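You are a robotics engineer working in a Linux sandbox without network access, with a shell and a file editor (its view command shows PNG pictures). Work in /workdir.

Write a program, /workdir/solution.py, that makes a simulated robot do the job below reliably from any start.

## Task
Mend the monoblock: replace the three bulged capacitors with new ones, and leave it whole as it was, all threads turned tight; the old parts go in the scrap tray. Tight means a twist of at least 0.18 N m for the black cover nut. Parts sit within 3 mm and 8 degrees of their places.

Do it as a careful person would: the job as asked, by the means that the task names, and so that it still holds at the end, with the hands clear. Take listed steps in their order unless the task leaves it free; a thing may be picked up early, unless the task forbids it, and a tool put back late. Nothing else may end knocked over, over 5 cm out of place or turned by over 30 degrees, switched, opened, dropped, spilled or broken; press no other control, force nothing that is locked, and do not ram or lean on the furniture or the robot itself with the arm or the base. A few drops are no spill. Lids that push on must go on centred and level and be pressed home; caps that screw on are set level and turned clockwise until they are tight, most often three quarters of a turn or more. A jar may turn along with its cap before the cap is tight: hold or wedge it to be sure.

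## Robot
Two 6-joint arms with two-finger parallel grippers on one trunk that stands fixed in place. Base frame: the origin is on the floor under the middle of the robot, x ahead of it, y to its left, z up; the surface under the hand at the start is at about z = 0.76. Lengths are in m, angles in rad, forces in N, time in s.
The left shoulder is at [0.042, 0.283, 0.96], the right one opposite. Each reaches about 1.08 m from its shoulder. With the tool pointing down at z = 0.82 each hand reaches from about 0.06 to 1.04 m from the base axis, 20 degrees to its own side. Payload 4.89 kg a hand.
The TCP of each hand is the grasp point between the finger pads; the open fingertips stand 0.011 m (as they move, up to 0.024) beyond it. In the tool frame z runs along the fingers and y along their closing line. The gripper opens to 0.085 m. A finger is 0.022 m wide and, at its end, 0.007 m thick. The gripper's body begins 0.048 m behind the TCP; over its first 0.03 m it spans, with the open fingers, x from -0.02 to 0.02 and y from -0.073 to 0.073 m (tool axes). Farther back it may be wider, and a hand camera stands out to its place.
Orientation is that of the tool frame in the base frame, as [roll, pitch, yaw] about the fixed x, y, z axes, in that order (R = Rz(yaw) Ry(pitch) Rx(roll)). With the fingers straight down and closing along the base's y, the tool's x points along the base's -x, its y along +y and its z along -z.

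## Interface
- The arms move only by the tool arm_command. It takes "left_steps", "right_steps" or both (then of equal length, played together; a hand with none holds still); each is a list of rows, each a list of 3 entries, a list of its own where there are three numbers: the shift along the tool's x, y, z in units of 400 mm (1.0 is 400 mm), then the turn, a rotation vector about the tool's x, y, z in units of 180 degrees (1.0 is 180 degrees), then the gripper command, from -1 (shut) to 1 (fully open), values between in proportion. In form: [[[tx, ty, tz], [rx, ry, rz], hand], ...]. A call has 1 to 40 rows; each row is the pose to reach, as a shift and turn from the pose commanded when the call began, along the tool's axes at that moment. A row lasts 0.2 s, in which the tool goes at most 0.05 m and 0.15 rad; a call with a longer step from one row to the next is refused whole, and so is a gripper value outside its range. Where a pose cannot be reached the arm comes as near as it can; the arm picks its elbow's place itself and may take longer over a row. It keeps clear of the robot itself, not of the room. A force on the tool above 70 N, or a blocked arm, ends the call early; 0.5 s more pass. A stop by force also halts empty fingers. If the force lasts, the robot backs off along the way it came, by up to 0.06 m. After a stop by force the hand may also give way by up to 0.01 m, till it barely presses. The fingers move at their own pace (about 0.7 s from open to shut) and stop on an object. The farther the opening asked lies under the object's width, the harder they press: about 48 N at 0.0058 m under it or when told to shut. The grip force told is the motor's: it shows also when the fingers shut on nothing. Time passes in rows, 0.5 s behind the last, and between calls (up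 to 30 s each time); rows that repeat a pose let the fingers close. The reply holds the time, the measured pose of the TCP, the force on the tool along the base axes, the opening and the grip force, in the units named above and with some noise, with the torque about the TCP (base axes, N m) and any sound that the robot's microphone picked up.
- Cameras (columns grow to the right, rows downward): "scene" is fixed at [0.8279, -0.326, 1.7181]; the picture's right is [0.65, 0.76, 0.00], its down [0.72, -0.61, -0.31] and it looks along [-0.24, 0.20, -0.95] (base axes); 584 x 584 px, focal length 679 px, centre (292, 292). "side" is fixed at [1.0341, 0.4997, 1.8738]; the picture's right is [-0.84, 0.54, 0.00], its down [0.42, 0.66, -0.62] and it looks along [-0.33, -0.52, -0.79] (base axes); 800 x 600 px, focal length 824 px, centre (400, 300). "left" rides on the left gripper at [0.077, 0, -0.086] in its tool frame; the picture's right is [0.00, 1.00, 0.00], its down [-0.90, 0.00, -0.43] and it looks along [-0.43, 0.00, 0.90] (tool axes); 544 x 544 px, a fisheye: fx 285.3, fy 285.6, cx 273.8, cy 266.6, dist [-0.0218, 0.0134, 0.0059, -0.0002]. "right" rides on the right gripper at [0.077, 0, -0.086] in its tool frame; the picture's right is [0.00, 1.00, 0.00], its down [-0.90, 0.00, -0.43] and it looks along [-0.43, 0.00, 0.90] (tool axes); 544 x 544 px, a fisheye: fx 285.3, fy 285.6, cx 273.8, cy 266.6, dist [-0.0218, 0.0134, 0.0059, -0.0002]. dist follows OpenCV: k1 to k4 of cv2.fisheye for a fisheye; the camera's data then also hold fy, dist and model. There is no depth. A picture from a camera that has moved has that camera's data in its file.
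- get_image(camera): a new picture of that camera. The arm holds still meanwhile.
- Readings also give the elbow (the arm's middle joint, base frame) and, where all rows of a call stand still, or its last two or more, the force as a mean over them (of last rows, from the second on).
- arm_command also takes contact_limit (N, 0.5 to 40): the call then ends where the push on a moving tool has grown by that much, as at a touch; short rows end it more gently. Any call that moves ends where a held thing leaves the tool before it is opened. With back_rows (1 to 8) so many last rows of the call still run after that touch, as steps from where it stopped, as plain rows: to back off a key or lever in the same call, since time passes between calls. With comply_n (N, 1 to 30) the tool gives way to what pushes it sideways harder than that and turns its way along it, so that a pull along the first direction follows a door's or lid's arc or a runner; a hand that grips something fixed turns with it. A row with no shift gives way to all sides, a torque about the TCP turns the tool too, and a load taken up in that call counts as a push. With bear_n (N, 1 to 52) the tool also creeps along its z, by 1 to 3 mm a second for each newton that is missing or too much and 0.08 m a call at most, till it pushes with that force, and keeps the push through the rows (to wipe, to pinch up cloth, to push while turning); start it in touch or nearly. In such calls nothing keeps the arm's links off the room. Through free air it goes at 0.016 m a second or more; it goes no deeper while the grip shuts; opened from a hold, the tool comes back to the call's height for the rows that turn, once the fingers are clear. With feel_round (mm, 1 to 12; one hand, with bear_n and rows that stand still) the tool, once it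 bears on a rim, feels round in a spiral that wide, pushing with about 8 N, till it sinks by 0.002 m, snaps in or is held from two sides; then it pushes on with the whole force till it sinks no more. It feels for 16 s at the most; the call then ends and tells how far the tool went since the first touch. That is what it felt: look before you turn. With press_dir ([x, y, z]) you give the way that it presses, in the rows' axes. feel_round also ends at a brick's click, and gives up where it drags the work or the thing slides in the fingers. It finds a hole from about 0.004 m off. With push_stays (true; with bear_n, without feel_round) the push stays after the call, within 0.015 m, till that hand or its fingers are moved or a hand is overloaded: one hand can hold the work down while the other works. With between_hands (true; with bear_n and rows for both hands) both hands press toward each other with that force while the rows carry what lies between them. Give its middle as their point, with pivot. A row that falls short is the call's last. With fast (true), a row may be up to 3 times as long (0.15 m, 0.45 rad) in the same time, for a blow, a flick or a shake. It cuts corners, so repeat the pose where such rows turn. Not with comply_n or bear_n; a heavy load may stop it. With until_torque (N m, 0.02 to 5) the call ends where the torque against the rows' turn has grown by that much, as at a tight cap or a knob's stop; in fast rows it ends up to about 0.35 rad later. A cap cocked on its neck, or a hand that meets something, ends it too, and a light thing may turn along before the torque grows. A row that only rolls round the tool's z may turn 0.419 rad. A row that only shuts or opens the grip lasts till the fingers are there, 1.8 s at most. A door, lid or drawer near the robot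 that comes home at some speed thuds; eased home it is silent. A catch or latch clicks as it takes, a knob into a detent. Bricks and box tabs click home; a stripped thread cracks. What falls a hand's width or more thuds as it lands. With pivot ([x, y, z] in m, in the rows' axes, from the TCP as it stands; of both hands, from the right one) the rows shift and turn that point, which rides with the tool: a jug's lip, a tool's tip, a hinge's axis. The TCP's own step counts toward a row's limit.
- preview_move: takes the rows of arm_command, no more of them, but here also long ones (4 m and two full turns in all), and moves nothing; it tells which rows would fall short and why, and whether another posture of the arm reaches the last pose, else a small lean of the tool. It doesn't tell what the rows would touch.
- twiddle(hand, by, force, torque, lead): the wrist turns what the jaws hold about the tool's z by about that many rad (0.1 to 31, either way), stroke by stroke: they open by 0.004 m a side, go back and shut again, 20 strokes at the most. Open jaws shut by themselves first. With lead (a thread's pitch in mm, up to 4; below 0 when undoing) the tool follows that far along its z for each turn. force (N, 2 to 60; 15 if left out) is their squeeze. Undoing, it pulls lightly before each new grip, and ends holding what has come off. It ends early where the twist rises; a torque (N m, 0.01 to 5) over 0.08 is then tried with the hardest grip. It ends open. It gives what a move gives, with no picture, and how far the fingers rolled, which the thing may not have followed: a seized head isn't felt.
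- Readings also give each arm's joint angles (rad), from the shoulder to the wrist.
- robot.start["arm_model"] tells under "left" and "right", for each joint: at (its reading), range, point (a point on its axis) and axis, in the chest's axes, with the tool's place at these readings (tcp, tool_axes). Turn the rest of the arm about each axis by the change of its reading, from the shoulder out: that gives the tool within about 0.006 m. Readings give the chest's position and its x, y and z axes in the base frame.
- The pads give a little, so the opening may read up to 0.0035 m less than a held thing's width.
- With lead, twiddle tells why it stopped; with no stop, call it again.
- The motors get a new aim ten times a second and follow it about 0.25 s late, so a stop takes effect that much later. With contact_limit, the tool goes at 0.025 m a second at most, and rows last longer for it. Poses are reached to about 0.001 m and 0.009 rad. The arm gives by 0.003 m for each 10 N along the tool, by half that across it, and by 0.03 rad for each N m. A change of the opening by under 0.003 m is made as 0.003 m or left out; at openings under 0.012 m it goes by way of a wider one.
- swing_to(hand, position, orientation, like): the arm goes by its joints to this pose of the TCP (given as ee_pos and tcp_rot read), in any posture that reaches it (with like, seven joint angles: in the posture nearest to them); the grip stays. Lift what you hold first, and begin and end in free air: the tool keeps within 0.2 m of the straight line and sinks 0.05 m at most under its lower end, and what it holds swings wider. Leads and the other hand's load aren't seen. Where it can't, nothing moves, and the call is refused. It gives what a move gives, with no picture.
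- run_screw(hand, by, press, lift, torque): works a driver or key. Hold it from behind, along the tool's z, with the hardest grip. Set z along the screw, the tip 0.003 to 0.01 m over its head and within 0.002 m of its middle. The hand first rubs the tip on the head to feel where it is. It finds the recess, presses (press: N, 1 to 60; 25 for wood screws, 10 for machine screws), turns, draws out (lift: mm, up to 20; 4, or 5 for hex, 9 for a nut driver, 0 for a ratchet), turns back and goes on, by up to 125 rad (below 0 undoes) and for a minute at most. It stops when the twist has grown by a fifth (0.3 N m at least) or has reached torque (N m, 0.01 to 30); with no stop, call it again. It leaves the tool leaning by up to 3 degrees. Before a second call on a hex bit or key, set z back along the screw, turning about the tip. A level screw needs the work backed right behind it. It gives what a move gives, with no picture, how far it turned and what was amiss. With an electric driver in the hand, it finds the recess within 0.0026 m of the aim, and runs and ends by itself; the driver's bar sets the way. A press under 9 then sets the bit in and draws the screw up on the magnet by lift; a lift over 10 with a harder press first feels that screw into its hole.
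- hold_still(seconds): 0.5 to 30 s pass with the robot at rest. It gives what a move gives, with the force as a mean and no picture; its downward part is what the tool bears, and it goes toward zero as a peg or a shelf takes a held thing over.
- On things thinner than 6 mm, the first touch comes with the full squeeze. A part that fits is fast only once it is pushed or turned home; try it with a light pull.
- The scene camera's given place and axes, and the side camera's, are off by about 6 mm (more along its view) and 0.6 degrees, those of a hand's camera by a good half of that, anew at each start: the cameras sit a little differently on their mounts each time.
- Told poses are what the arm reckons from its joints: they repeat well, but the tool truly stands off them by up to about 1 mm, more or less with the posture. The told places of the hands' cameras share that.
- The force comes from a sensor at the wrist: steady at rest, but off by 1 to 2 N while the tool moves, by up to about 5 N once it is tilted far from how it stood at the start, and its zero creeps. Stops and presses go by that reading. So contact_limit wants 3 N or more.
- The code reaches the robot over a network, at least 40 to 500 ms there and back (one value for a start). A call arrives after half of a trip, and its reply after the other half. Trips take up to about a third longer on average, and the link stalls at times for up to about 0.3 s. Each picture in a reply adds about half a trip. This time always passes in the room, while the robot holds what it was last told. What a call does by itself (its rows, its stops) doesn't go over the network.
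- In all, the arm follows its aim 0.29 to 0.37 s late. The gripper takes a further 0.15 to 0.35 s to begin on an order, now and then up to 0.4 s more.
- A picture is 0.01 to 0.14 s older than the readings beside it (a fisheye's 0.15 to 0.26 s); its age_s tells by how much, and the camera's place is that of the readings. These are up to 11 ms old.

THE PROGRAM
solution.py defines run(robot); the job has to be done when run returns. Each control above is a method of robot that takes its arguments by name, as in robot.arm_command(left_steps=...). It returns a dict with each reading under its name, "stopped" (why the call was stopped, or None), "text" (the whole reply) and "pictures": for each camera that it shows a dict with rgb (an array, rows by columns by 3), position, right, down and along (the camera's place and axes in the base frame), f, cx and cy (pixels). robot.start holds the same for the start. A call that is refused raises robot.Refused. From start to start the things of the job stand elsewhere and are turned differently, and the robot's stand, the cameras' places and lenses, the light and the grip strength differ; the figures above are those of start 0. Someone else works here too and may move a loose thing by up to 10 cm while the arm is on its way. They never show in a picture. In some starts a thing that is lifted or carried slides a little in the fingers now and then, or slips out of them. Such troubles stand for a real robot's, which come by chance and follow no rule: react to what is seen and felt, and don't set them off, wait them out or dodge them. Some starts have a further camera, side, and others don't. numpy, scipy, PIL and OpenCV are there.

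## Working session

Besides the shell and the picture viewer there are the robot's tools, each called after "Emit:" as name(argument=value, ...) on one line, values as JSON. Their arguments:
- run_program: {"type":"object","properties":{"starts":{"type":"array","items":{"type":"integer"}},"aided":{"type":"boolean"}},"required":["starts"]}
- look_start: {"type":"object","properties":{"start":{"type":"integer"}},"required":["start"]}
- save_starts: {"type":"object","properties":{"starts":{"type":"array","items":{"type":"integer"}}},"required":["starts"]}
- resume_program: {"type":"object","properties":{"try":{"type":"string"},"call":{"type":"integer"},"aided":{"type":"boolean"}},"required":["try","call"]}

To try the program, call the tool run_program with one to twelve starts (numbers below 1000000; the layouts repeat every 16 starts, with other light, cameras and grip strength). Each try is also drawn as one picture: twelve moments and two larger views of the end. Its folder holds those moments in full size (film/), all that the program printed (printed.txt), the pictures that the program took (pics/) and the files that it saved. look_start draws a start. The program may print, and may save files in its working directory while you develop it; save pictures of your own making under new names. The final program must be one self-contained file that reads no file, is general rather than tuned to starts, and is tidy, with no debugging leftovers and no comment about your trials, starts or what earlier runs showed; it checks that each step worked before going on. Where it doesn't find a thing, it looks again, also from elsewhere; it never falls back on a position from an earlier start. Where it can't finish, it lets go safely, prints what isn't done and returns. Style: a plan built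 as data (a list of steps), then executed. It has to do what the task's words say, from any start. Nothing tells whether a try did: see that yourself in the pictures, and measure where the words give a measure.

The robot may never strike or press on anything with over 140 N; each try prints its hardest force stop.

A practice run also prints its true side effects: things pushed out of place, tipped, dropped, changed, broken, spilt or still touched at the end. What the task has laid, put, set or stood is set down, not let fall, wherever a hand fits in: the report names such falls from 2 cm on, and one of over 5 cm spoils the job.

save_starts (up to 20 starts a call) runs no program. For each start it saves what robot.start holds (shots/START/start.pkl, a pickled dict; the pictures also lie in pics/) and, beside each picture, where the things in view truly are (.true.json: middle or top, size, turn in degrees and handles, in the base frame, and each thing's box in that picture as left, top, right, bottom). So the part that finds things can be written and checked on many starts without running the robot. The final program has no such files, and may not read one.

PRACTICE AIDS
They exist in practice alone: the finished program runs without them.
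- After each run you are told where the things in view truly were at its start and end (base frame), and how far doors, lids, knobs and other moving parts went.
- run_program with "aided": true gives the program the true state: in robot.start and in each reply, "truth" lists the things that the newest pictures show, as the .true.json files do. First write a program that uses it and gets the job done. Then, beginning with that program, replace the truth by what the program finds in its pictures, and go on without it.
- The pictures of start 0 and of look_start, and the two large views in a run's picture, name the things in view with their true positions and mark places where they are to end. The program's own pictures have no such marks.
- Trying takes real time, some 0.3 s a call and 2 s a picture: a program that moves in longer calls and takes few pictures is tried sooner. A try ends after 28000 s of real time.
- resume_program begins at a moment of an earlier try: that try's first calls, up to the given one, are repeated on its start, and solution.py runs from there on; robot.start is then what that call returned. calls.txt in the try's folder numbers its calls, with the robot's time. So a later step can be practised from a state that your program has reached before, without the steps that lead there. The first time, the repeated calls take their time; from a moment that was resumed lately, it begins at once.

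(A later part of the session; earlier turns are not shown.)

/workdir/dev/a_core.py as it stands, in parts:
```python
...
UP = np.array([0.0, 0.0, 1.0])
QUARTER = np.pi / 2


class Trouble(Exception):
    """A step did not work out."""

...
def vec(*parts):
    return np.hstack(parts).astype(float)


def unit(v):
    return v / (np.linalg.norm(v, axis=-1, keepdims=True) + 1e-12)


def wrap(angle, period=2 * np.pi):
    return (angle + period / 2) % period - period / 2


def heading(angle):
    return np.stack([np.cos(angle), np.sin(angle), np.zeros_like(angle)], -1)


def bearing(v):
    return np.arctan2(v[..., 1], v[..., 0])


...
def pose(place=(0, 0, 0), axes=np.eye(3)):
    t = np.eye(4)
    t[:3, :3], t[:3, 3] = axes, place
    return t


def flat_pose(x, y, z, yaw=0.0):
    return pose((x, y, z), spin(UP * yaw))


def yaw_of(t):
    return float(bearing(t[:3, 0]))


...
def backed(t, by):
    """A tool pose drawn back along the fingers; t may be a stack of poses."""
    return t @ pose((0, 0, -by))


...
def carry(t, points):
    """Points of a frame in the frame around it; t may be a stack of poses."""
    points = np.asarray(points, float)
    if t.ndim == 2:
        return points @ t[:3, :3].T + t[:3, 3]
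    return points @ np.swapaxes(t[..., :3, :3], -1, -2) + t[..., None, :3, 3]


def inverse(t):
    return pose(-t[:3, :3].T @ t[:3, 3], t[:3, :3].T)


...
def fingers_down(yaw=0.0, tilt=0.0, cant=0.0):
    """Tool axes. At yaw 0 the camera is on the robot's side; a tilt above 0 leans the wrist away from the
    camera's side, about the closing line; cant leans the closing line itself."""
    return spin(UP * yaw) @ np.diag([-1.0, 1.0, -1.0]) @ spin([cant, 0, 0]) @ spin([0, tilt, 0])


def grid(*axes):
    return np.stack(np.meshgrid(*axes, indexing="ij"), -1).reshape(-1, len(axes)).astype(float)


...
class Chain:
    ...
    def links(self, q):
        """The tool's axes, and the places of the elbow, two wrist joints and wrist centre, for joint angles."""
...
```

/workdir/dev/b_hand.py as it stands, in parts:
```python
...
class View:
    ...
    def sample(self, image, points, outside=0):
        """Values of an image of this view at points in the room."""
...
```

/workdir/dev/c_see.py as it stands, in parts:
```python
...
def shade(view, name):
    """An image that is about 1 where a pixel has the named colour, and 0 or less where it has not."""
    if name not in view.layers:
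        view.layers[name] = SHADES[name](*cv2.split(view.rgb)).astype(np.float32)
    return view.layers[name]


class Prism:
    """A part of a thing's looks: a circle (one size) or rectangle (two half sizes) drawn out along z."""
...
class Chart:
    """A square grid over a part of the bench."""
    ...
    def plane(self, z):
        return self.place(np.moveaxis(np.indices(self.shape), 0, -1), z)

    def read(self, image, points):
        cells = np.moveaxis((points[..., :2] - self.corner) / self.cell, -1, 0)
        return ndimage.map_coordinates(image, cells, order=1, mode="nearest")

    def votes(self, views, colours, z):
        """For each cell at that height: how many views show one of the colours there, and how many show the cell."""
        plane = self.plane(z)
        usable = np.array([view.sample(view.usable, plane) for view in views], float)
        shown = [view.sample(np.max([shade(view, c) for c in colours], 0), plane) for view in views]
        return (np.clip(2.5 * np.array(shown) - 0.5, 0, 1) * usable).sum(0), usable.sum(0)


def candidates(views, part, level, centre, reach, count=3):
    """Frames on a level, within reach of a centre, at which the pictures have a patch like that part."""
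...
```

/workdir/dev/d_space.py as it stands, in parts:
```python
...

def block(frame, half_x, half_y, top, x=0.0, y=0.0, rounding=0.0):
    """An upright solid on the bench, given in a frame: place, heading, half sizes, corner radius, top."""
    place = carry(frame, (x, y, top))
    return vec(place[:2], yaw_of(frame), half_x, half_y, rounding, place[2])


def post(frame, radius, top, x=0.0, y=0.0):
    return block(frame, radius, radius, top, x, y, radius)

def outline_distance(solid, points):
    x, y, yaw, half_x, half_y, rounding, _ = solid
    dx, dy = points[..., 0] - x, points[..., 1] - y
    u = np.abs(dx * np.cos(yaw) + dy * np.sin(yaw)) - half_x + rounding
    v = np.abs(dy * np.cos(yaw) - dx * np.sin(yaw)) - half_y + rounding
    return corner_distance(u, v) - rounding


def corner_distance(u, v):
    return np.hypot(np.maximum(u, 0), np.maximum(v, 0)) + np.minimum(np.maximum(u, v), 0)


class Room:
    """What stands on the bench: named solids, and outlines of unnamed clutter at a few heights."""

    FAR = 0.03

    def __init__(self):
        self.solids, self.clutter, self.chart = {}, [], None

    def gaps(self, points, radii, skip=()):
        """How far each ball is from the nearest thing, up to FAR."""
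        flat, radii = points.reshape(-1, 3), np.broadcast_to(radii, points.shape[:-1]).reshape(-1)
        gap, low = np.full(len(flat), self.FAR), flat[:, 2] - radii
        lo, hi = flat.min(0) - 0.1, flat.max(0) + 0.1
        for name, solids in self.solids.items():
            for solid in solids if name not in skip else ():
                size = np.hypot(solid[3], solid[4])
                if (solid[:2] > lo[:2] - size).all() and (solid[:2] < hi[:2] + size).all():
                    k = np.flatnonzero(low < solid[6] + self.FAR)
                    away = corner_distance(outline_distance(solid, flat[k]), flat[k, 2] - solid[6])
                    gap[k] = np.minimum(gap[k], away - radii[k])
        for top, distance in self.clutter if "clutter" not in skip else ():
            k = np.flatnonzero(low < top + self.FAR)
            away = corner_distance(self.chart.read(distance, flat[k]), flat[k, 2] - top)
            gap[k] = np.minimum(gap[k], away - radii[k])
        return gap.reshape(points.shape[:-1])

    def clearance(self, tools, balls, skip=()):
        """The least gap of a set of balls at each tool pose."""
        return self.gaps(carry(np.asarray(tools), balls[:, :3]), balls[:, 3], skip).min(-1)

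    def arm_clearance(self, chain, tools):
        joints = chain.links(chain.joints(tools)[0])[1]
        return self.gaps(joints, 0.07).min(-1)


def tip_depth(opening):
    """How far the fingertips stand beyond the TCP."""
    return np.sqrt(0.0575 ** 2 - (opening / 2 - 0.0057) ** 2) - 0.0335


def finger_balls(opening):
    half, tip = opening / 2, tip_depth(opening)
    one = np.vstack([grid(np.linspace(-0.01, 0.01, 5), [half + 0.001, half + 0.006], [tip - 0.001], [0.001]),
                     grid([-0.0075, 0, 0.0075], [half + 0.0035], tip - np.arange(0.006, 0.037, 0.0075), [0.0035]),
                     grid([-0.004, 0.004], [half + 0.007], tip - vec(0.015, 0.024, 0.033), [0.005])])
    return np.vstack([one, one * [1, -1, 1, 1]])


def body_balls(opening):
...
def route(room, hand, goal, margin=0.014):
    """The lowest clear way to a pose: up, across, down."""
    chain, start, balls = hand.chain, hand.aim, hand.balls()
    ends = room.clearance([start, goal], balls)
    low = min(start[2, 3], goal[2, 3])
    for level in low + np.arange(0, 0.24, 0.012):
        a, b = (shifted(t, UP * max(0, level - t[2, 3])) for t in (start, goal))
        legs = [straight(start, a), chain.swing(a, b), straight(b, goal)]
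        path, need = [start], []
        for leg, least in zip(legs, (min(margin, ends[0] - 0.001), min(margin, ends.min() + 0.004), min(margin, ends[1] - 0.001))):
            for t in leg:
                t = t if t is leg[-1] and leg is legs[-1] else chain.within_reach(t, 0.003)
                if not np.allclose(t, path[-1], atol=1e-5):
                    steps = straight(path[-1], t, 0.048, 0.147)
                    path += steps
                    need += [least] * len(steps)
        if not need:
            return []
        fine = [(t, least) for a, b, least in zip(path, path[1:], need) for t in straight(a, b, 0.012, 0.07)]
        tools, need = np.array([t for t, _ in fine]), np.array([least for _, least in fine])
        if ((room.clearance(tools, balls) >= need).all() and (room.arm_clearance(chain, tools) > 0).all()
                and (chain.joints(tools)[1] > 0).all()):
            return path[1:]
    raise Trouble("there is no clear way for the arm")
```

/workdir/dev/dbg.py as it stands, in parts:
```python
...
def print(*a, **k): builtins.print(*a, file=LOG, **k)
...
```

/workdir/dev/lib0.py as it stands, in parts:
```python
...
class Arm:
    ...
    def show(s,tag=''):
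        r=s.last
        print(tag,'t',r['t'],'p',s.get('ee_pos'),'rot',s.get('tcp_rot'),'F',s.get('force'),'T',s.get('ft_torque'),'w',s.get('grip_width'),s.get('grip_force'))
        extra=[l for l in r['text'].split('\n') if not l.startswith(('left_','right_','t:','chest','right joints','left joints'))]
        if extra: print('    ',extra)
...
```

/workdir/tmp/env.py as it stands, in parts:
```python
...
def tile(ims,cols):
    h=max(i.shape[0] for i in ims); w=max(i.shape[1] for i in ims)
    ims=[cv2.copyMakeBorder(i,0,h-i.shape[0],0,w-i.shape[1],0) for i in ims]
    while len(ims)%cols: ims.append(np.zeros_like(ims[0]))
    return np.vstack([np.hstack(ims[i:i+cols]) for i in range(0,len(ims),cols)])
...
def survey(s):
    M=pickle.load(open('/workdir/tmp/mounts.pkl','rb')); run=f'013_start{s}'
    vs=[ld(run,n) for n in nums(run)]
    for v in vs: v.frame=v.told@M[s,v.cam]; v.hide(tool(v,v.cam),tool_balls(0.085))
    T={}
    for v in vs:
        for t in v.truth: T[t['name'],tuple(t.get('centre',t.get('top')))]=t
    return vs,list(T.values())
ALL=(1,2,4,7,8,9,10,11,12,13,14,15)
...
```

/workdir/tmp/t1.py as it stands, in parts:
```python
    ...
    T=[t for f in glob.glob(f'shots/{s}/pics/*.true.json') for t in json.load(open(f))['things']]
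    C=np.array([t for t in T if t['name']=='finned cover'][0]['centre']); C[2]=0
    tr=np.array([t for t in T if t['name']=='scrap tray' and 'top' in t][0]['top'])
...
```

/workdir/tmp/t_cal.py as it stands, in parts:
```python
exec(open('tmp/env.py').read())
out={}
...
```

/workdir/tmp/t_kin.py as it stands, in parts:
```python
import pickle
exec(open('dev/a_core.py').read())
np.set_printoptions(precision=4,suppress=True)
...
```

```bash
cd /workdir && python3 - <<'E'
s=open('dev/d_space.py').read()
a=s.index('def block('); b=s.index('def outline_distance')
s=s[:a]+'''def block(frame, half_x, half_y, top, x=0.0, y=0.0, rounding=0.0):
    """An upright solid on the bench, given in a frame: place, heading, half sizes, corner radius, top."""
    place = carry(frame, (x, y, top))
    return vec(place[:2], yaw_of(frame), half_x, half_y, rounding, place[2])


'''+s[b:]
a=s.index('class Room:'); b=s.index('def tip_depth')
s=s[:a]+'''class Room:
    """What stands on the bench: the known things, and outlines of the clutter behind them at a few heights."""

    FAR = 0.03

    def __init__(self, bench, things):
        self.bench, self.things = bench, things
        self.chart, self.clutter, self.bare = None, [], []

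    def solids(self, skip=()):
        return [solid for thing in self.things if thing.frame is not None and thing not in skip for solid in thing.solids()]

    def floor(self, point, skip=()):
        """The height of the highest broad surface under a point."""
        return max([self.bench] + [s[6] for s in self.solids(skip) if min(s[3:5]) > 0.014 and outline_distance(s, point) < 0])

    def in_sight(self, view, point, skip=()):
        line = np.linspace(point + UP * 0.008, view.eye, 30)[1:]
        hidden = any(((outline_distance(s, line) < 0) & (line[:, 2] < s[6])).any() for s in self.solids(skip) if min(s[3:5]) > 0.03)
        return bool(view.sample(view.usable, point[None])[0]) and not hidden

    def map(self, views, board, caps):
        """Whatever is neither wood nor board is clutter, up to where some view sees past it."""
        self.chart = chart = Chart(board.frame[:3, 3] + [0.06, 0, 0], (0.28, 0.62), 0.002)
        cells = chart.plane(0)
        off_board = outline_distance(board.solids()[0], cells)
        behind = (off_board > 0.002) & (cells[..., 0] > board.frame[0, 3] - 0.1)
        off_caps = np.min([outline_distance(cap.solids()[0], cells) for cap in caps] + [np.ones(chart.shape)], 0)

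        def distance(mask):
            return (ndimage.distance_transform_edt(~mask) - ndimage.distance_transform_edt(mask) - 0.5 + mask) * chart.cell

        def covered(colours, height):
            shown, seen = chart.votes(views, colours, self.bench + height)
            return shown < np.minimum(1.2, 0.45 * seen + 0.01)

        self.clutter = [(self.bench + top, distance(ndimage.binary_opening(
            covered(["wood", "teal"], section) & behind & (off_caps > spare), np.ones((2, 2)))))
            for section, top, spare in ((0.009, 0.018, 0.002), (0.027, 0.033, 0.014), (0.045, 0.05, 0.02))]
        self.bare = [(self.bench + height, distance(ndimage.binary_opening(covered([colour], height) | outside, np.ones((3, 3)))))
                     for colour, height, outside in (("teal", BOARD_HEIGHT, off_board > 0), ("wood", 0, off_board < 0))]

    def gaps(self, points, radii, skip=()):
        """How far each ball is from the nearest thing, up to FAR."""
        flat, radii = points.reshape(-1, 3), np.broadcast_to(radii, points.shape[:-1]).reshape(-1)
        low = flat[:, 2] - radii
        gap = np.minimum(low - self.bench, self.FAR)
        for solid in self.solids(skip):
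            k = np.flatnonzero(low < solid[6] + self.FAR)
            k = k[np.abs(flat[k, :2] - solid[:2]).max(1) < np.hypot(*solid[3:5]) + radii[k] + self.FAR]
            gap[k] = np.minimum(gap[k], corner_distance(outline_distance(solid, flat[k]), flat[k, 2] - solid[6]) - radii[k])
        for top, distance in self.clutter:
            k = np.flatnonzero(low < top + self.FAR)
            gap[k] = np.minimum(gap[k], corner_distance(self.chart.read(distance, flat[k]), flat[k, 2] - top) - radii[k])
        return gap.reshape(points.shape[:-1])

    def clearance(self, tools, balls, skip=()):
        """The least gap of a set of balls at each tool pose."""
        return self.gaps(carry(np.asarray(tools), balls[:, :3]), balls[:, 3], skip).min(-1)

    def arm_clearance(self, chain, tools):
        joints = chain.links(chain.joints(tools)[0])[1]
        return self.gaps(joints, 0.07).min(-1)

    def leeway(self, hand, tools, opening, skip=(), lift=0.03):
        """The least gap of the gripper at each pose and on the way in; -1 where the arm cannot work there."""
        tools = np.asarray(tools).reshape(-1, 4, 4)
        way = np.stack([backed(tools, by) for by in (0, 0.012, 0.026, HOVER)] + [pose(UP * lift) @ tools])
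        good = hand.chain.joints(way)[1].min(0) > 0.002
        good[good] = self.arm_clearance(hand.chain, tools[good]) > 0.004
        balls = np.vstack([finger_balls(opening), body_balls(opening) + [0, 0, 0, 0.003]])
        gap = np.full(len(tools), -1.0)
        gap[good] = self.clearance(way[:3, good], balls, skip).min(0)
        return gap

    def free_spots(self, thing, turns, margin):
        """Frames on bare ground at which a thing of that outline has a margin to everything else."""
        outline = np.unique(np.vstack([thing.balls()[:, :3] * [share, share, 0] for share in (1, 0.66, 0.33, 0)]).round(4), axis=0)
        spots = []
        for level, bare in self.bare:
            places = self.chart.place(np.argwhere(bare[::5, ::5] > np.abs(outline).max(0)[:2].min() + 0.006) * 5, level)
            for turn in turns:
                frames = np.tile(flat_pose(0, 0, 0, turn), (len(places), 1, 1))
                frames[:, :3, 3] = places
                frames = frames[self.chart.read(bare, carry(frames, outline)).min(1, initial=1) > 0.006]
                for solid in self.solids([thing]):
                    if solid[6] > level + 0.003:
                        frames = frames[outline_distance(solid, carry(frames, outline)).min(1, initial=1) > margin]
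                spots.append(frames)
        return np.concatenate(spots)


'''+s[b:]
s=s.replace('''    chain, start, balls = hand.chain, hand.aim, hand.balls()
    ends = room.clearance([start, goal], balls)''','''    chain, start, balls = hand.chain, hand.aim, hand.balls()
    ends = room.clearance([start, goal], balls)''')
open('dev/d_space.py','w').write(s)
s=open('dev/a_core.py').read()
s=s.replace('''QUARTER = np.pi / 2
''','''QUARTER = np.pi / 2
BOARD_HEIGHT = 0.012
HOVER = 0.04
GOOD_MATCH = 0.3
''')
open('dev/a_core.py','w').write(s)
E
cat > dev/e_things.py <<'E'


# ---------------------------------------------------------------- things

def post(radius, top, x=0.0, y=0.0):
    return radius, radius, top, x, y, radius


def walls(half_x, half_y, top, thick):
    return ([(thick / 2, half_y, top, side * (half_x - thick / 2)) for side in (-1, 1)]
            + [(half_x, thick / 2, top, 0.0, side * (half_y - thick / 2)) for side in (-1, 1)])


STUDS, PEGS, SOCKETS, ROW = (-0.083, 0.083), (-0.068, 0.068), (0.042, 0.0, -0.042), 0.022
CIRCUIT, LID, STUD_TOP, FOAM_TOP = 0.022, 0.076, 0.083, 0.013


class Thing:
    """A thing that stands flat; its frame is at its foot. The first of its looks is what it is sought by."""

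    name, looks, shape = "", [], []
    width = grip_height = clear_height = 0.0

    def __init__(self, seat=None):
        self.frame, self.seat, self.mounted = None, seat, seat is not None

    def solids(self):
        return [block(self.frame, *solid) for solid in self.shape]

    def balls(self):
        half_x, half_y, top = self.shape[0][:3]
        size = half_x - 0.002 if self.looks[0].radius else (half_x - 0.002, half_y - 0.002)
        rim = Prism("", size, 0, count=max(12, int((half_x + half_y) / 0.003))).points
        return np.vstack([np.c_[rim + UP * z, np.full(len(rim), 0.002)] for z in np.linspace(0.002, top, int(top / 0.02) + 2)])

    def middle(self):
        return carry(self.frame, UP * self.looks[0].high)

    def drop(self, frame):
        self.frame, self.mounted = flat_pose(*frame[:3, 3], yaw_of(frame)), False

    def refit(self, views, frame, width=0.006):
        return fit(views, self.looks, frame, (0.01, 0.01, 0.001, 0, 0, 0.1), width)

    def search(self, views, room, centre, reach, count=3):
        """Where the pictures show such a thing: frames and matches."""
        levels = {round(z, 4) for z in (room.bench, room.bench + BOARD_HEIGHT, centre[2])}
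        return [self.refit(views, seed, 0.01) for level in levels
                for seed in candidates(views, self.looks[0], level, centre, reach, count)]

    def find(self, views, room, centre=None, reach=0.13):
        """Updates its frame from the pictures; tells whether they show it."""
        known = self.frame
        found = self.search(views, room, known[:3, 3] if centre is None else centre, reach)
        if known is not None:
            frame, match = self.refit(views, known)
            found.append((frame, 1.15 * match))
        rivals = [solid for other in room.things if other is not self and other.frame is not None
                  and other.looks[0].colour == self.looks[0].colour for solid in other.solids()[:1]]
        found = [(frame, match) for frame, match in found
                 if match > GOOD_MATCH and all(outline_distance(rival, frame[:3, 3]) > 0.002 for rival in rivals)]
        if found:
            self.frame = self.steadied(max(found, key=lambda one: one[1])[0], known)
        return bool(found)

    def steadied(self, frame, known):
        """The frame turned by halves to the way the thing was known to face."""
        facing = 0.0 if known is None else yaw_of(known)
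        return flat_pose(*frame[:3, 3], facing + wrap(yaw_of(frame) - facing, np.pi))

    def grasps(self):
        """Tool poses in its frame that take it by its rib, and what each costs."""
        ways = grid((QUARTER, -QUARTER), (0, 0.1, -0.1, 0.2, -0.2))
        tips = tip_depth(self.width)
        return (np.array([backed(pose(UP * (self.grip_height + 0.011 * abs(tilt)), fingers_down(yaw, tilt)), tips)
                          for yaw, tilt in ways]), np.abs(ways[:, 1]))


class Board(Thing):
    name = "job board"
    looks = [Prism("teal", (0.115, 0.37), 0, BOARD_HEIGHT, count=160)]
    shape = [(0.115, 0.37, BOARD_HEIGHT)]


class Foam(Thing):
    name = "foam strip"

    def __init__(self, half_length):
        super().__init__()
        self.looks = [Prism("pink", (0.015, half_length), 0, FOAM_TOP), Prism("pink", (0.0015, half_length), FOAM_TOP, hole=True)]
        self.shape = [(0.015, half_length, FOAM_TOP)]
        self.slots = np.linspace(0.018 - half_length, half_length - 0.018, int(half_length / 0.01))


class Tray(Thing):
    name = "scrap tray"
    looks = [Prism("yellow", (0.0745, 0.0475), 0, 0.025, count=80)]
    shape = [(0.075, 0.0475, 0.004)] + walls(0.075, 0.0475, 0.025, 0.004)


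class Chassis(Thing):
    name = "chassis"
    looks = ([Prism("green", (0.061, 0.096), CIRCUIT + 0.003, count=40)]
             + [Prism("green", 0.016, CIRCUIT, x=ROW, y=y, hole=True) for y in SOCKETS])
    shape = ([(0.065, 0.1, CIRCUIT), (0.065, 0.108, 0.018), (0.016, 0.09, 0.038, -0.043)] + walls(0.065, 0.1, 0.03, 0.004)
             + [post(0.0045, STUD_TOP, y=y) for y in STUDS] + [post(0.004, 0.062, ROW, y) for y in PEGS])


class Cover(Thing):
    name = "cover"
    looks = [Prism("red", (0.065, 0.1), 0, 0.046, count=80)]
    shape = [(0.065, 0.1, 0.046), (0.006, 0.04, 0.066)] + [(0.013, 0.095, 0.051, x) for x in (-0.051, 0.051)]
    width, grip_height, clear_height = 0.012, 0.051, 0.053


class Bar(Thing):
    name = "hold-down bar"
    looks = [Prism("white", (0.009, 0.076), 0, 0.005, count=80)]
    shape = [(0.009, 0.076, 0.005), (0.004, 0.035, 0.017)]
    width, grip_height, clear_height = 0.008, 0.0072, 0.008


class Nut(Thing):
    name = "cover nut"
    looks = [Prism("black", 0.0118, 0, 0.014)]
    shape = [post(0.012, 0.014)]
    width, grip_height, clear_height = 0.024, 0.004, 0.007

    def grasps(self):
        ways = grid(np.arange(16) * np.pi / 8, (0, -0.06, -0.12, -0.18))
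        tips = tip_depth(self.width)
        return (np.array([backed(pose(UP * (self.grip_height - 0.006 * tilt), fingers_down(yaw, tilt)), tips)
                          for yaw, tilt in ways]), -3 * ways[:, 1])


def cap_frame(place, pins, across=-UP):
    """A capacitor's frame: z along its pins, x as near as can be to across."""
    y = np.cross(pins, across)
    y = unit(y if np.linalg.norm(y) > 0.1 else np.cross(pins, [1, 0, 0]))
    return pose(place, np.stack([np.cross(y, pins), y, pins], 1))


def cap_grasp(azimuth, lean, side, along, depth):
    """A tool pose in a capacitor's frame that closes across it; at lean 0 the fingers point the way of the pins."""
    out = heading(azimuth)
    z, x = UP * np.cos(lean) + out * np.sin(lean), side * (out * np.cos(lean) - UP * np.sin(lean))
    return pose(UP * along + z * (depth - tip_depth(Cap.width)), np.stack([x, np.cross(z, x), z], 1))


class Cap(Thing):
    """A capacitor. Its frame is in the middle of its can, with z along the pins and x toward the stripe."""

    RADIUS, HALF, PINS, width = 0.0125, 0.015, 0.007, 0.025

    def __init__(self, colour, seat=None):
        super().__init__(seat)
        self.name = "new capacitor" if colour == "blue" else "bulged capacitor"
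        self.looks = [Prism(colour, self.RADIUS, -self.HALF, self.HALF, count=32)]
        self.face = Prism(colour, 0.0085, -self.HALF, hole=True, count=24)
        self.sure = 0.0

    @property
    def standing(self):
        return self.frame[2, 2] < -0.9

    def solids(self):
        upright = abs(self.frame[2, 2])
        flat = np.sqrt(max(0.0, 1 - upright ** 2))
        frame = flat_pose(*self.frame[:3, 3], float(bearing(self.frame[:3, 2])))
        top = self.HALF * upright + self.RADIUS * flat + self.PINS * max(0.0, self.frame[2, 2])
        return [block(frame, self.HALF * flat + self.RADIUS * upright, self.RADIUS, top, rounding=self.RADIUS * upright)]

    def balls(self):
        rim = heading(np.arange(10) * np.pi / 5) * (self.RADIUS - 0.003)
        points = np.vstack([rim + UP * z for z in (-0.012, 0, 0.012)] + [UP * (self.HALF + self.PINS - 0.003)])
        return np.c_[points, np.full(len(points), 0.003)]

    def middle(self):
        return self.frame[:3, 3]

    def drop(self, frame):
        self.frame, self.mounted = frame, False

    def refit(self, views, frame, width=0.006):
        return fit(views, self.looks, frame, (0.005, 0.005, 0.005, 0.3, 0.3, 0), width)

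    def search(self, views, room, centre, reach, count=3):
        blob, found, tried = Prism(self.looks[0].colour, 0.0135, 0), [], []
        for seed in [s for rise in (0.016, 0.036) for s in candidates(views, blob, room.bench + rise, centre, reach, count)]:
            near = [view for view in views if room.in_sight(view, seed[:3, 3])]
            near = sorted(near, key=lambda view: np.linalg.norm(view.eye - seed[:3, 3]))[:5]
            place = fit(near, self.looks, seed, (0.01, 0.01, 0.015, 0, 0, 0), 0.012)[0][:3, 3]
            if len(near) > 1 and 0 < place[2] - room.bench < 0.08 and all(np.linalg.norm(place - p) > 0.008 for p in tried):
                tried.append(place)
                ways = [UP] + list(heading(np.arange(4) * np.pi / 4))
                found.append(max((self.refit(near, cap_frame(place, way)) for way in ways), key=lambda one: one[1]))
        return found

    def steadied(self, frame, known):
        return frame

    def read_ends(self, views, room):
        """Points its frame along the pins: the other end has a bare metal disc. Levels it where it lies or stands."""
        place, pins = self.frame[:3, 3], self.frame[:3, 2]
        views = [view for view in views if room.in_sight(view, place)]
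        if abs(pins[2]) < 0.2 or abs(pins[2]) > 0.99:
            pins = unit(pins * [1, 1, 0]) if abs(pins[2]) < 0.2 else UP
            slack = (0.002, 0.002, 0.002, 0, 0, 0.1 * (pins[2] == 0))
            self.frame = fit(views, self.looks, cap_frame(place, pins), slack, 0.002, np.eye(3))[0]
        ring, evidence = heading(np.arange(24) * np.pi / 12), 0.0
        for view in views:
            eye = carry(inverse(self.frame), view.eye)
            end = UP * np.sign(eye[2]) * self.HALF
            points, square = carry(self.frame, np.vstack([ring * 0.0107, ring * 0.005]) + end), abs(unit(eye - end)[2])
            if square > 0.25 and view.sample(view.usable, points).all():
                outer, inner = np.median(view.sample(shade(view, self.looks[0].colour), points).reshape(2, -1), 1)
                evidence -= np.sign(eye[2]) * square * np.clip(outer, 0, 1) * (0.6 - inner / max(outer, 0.1))
        self.frame, self.sure = cap_frame(self.frame[:3, 3], self.frame[:3, 2] * (1 if evidence >= 0 else -1)), abs(evidence)

    def read_stripe(self, views, frame):
        """The frame turned so that its x points at the white mark on the top, or None if that doesn't show."""
        angles = np.radians(np.arange(360))
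        points = carry(frame, np.vstack([heading(angles) * r for r in (0.0098, 0.0105, 0.0112)]) - UP * self.HALF)
        total, weight = np.zeros(360), np.zeros(360)
        for view in views:
            square = -unit(carry(inverse(frame), view.eye))[2]
            blue = view.sample(shade(view, "blue"), points).reshape(3, -1).mean(0)
            if square > 0.3 and np.median(blue) > 0.25:
                seen = square * view.sample(view.usable, points).reshape(3, -1).min(0)
                total, weight = total + seen * np.clip(1 - blue / np.median(blue), -0.2, 1), weight + seen
        pale, offset = total / (weight + 0.05), np.abs(wrap(angles))
        kernel = (offset < 0.45) / np.mean(offset < 0.45) - ((offset > 0.6) & (offset < 1.0)) / np.mean((offset > 0.6) & (offset < 1.0))
        score = np.array([pale @ np.roll(kernel, k) for k in range(360)]) / 360
        if score.max() < 0.4:
            return None
        offset = wrap(angles - angles[np.argmax(score)])
        mark = np.clip(2 * pale - 0.5, 0, 1) * (np.abs(offset) < 0.8)
        return frame @ flat_pose(0, 0, 0, angles[np.argmax(score)] + mark @ offset / mark.sum())
E
cat > tmp/t.py <<'E'
os_=__import__('os'); os_.environ['PARTS']='a_core b_hand c_see d_space e_things'
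exec(open('tmp/env.py').read())
np.set_printoptions(precision=2)
for s in ALL:
    vs,T=survey(s); t0=time.time()
    C=np.array([t for t in T if t['name']=='finned cover'][0]['centre'])
    cover,board,tray,f1,f2=Cover(),Board(),Tray(),Foam(0.065),Foam(0.03)
    room=Room(0.76,[cover,board,tray,f1,f2])
    ok=[cover.find(vs,room,C*[1,1,0]+UP*0.802,0.05),board.find(vs,room,C*[1,1,0]+UP*0.76,0.15)]
    B=board.frame[:3,3]+UP*0.012
    ok+=[t.find(vs,room,B,(0.12,0.37)) for t in (tray,f1,f2)]
    print(s,all(ok),C,[((t.frame[:3,3]-C*[1,1,0])*1000).round().tolist() for t in (tray,f1,f2)],round(time.time()-t0,1),end=' ')
    caps=[t for t in T if t['name']=='new capacitor']
    found=sorted(Cap('blue').search(vs,room,B+[0.06,0,0],(0.2,0.45),8),key=lambda r:-r[1])
    for G,q in found[:4]:
        c=Cap('blue'); c.frame=G; c.read_ends(vs,room); G=c.frame; a=G[:3,2]
        t=min(caps,key=lambda t:np.linalg.norm(G[:3,3]-t['centre'])); d=G[:3,3]-t['centre']+a*0.0035
        if q>0.3: print('|','%.2f'%q,(d*1000).round(1),'%.0f/%d'%(np.degrees(np.arccos(-a[2])),t['tilt']),'y%.0f'%wrap(np.degrees(bearing(a))-t['yaw']-90,180),'e%.2f'%c.sure,end=' ')
        else: print('| %.2f'%q,end=' ')
    print(round(time.time()-t0,1))
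E
python3 tmp/t.py
```

```text
1 True [ 0.74 -0.06  0.83] [[-16.0, -333.0, 773.0], [19.0, -200.0, 772.0], [-56.0, -198.0, 772.0]] 5.8 | 0.68 [-0.8  0.6 -0.6] 90/90 y-0 e1.06 | 0.63 [-0.7 -0.6 -0.3] 90/90 y-0 e0.46 | 0.62 [ 0.4  1.  -0.5] 90/90 y1 e0.60 | 0.51 [-1.   0.6 -0.3] 90/90 y-0 e1.10 7.5
2 True [ 0.84 -0.01  0.83] [[-13.0, -316.0, 773.0], [20.0, -200.0, 772.0], [-55.0, -198.0, 772.0]] 6.0 | 0.69 [ 0.1  0.1 -0.4] 90/90 y-0 e0.82 | 0.68 [0.1 0.7 0.2] 90/90 y2 e0.64 | 0.61 [ 0.1  0.5 -0. ] 90/90 y-1 e0.44 | 0.16 7.2
4 True [ 0.84 -0.01  0.83] [[-15.0, -332.0, 772.0], [20.0, -200.0, 772.0], [-55.0, -198.0, 772.0]] 5.8 | 0.75 [ 0.2  1.2 -0.1] 90/90 y2 e0.25 | 0.74 [ 0.2  1.2 -0.1] 90/90 y2 e0.25 | 0.74 [0.4 0.7 0.5] 90/90 y1 e0.24 | 0.70 [-0.3  0.4 -0.5] 90/90 y-0 e0.41 7.4
7 True [ 0.84 -0.01  0.83] [[-70.0, -305.0, 772.0], [20.0, -200.0, 772.0], [-55.0, -197.0, 772.0]] 5.7 | 0.73 [-0.3  0.2 -0.9] 90/90 y-0 e0.76 | 0.70 [-1.   0.5  0.2] 90/90 y-1 e0.43 | 0.65 [-0.3  0.5 -1.1] 90/90 y1 e0.28 | 0.64 [-0.3  0.5 -1.1] 90/90 y1 e0.28 7.0
8 True [ 0.79 -0.06  0.83] [[-15.0, -332.0, 773.0], [20.0, -200.0, 772.0], [-55.0, -198.0, 772.0]] 5.7 | 0.64 [ 0.5  0.9 -1. ] 90/90 y0 e0.23 | 0.63 [ 0.3 -0.4 -0.6] 90/90 y-1 e0.94 | 0.20 | 0.13 7.1
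9 True [ 0.69 -0.06  0.83] [[-41.0, -312.0, 772.0], [20.0, -200.0, 772.0], [-55.0, -198.0, 772.0]] 5.4 | 0.79 [ 0.7 -0.3 -0.7] 90/90 y0 e0.94 | 0.76 [0.4 0.2 0.7] 90/90 y90 e0.70 | 0.55 [ 0.3  0.4 -0.2] 90/90 y-1 e0.92 | 0.22 6.6
10 True [ 0.74 -0.06  0.83] [[-14.0, -332.0, 773.0], [21.0, -200.0, 772.0], [-54.0, -198.0, 772.0]] 5.4 | 0.72 [ 0.7  0.1 -1.2] 90/90 y-1 e1.02 | 0.69 [ 0.6 -0.1  0.5] 90/89 y5 e0.92 | 0.68 [-0.1 -0.3 -1.2] 90/90 y-0 e0.30 | 0.21 6.8
11 True [ 0.89 -0.11  0.83] [[-15.0, -331.0, 773.0], [20.0, -199.0, 773.0], [-55.0, -197.0, 773.0]] 5.1 | 0.75 [-0.   0.3 -0.5] 90/90 y-0 e1.38 | 0.64 [ 0.3  0.5 -0.5] 90/90 y-1 e0.78 | 0.63 [0.  0.8 2. ] 180/180 y-33 e1.60 | 0.23 6.6
12 True [ 0.79 -0.01  0.83] [[-15.0, -333.0, 773.0], [20.0, -200.0, 772.0], [-55.0, -198.0, 772.0]] 5.2 | 0.76 [-0.4 -0.2 -0.4] 90/90 y-0 e0.72 | 0.71 [-0.5 -0.2 -0.5] 90/90 y1 e0.28 | 0.70 [-0.5 -0.1 -0.6] 90/90 y0 e0.28 | 0.60 [-0.3 -0.9  0.7] 90/90 y0 e0.00 6.9
13 True [ 0.79 -0.01  0.83] [[-15.0, -332.0, 773.0], [20.0, -200.0, 772.0], [-55.0, -198.0, 772.0]] 5.4 | 0.69 [-0.1  0.7 -0.2] 90/90 y1 e0.48 | 0.66 [0.5 0.4 0.6] 0/0 y-66 e2.61 | 0.64 [0.2 0.3 0.6] 90/90 y-1 e1.28 | 0.18 6.9
14 True [ 0.79 -0.06  0.83] [[-15.0, -332.0, 772.0], [20.0, -200.0, 771.0], [-55.0, -198.0, 771.0]] 5.4 | 0.78 [-0.7  0.6 -1.5] 90/90 y-1 e1.19 | 0.77 [-0.3  0.7 -1.1] 90/90 y-0 e0.33 | 0.65 [-0.2  0.  -1.3] 90/90 y-1 e0.31 | 0.22 6.7
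15 True [ 0.74 -0.01  0.83] [[-14.0, -317.0, 772.0], [20.0, -199.0, 772.0], [-55.0, -197.0, 772.0]] 4.1 | 0.71 [ 0.1  0.2 -0.1] 90/90 y-1 e1.19 | 0.71 [0.4 0.8 0.3] 90/89 y-2 e0.46 | 0.69 [ 0.2  0.6 -0.1] 90/90 y-0 e0.55 | 0.23 5.7
```

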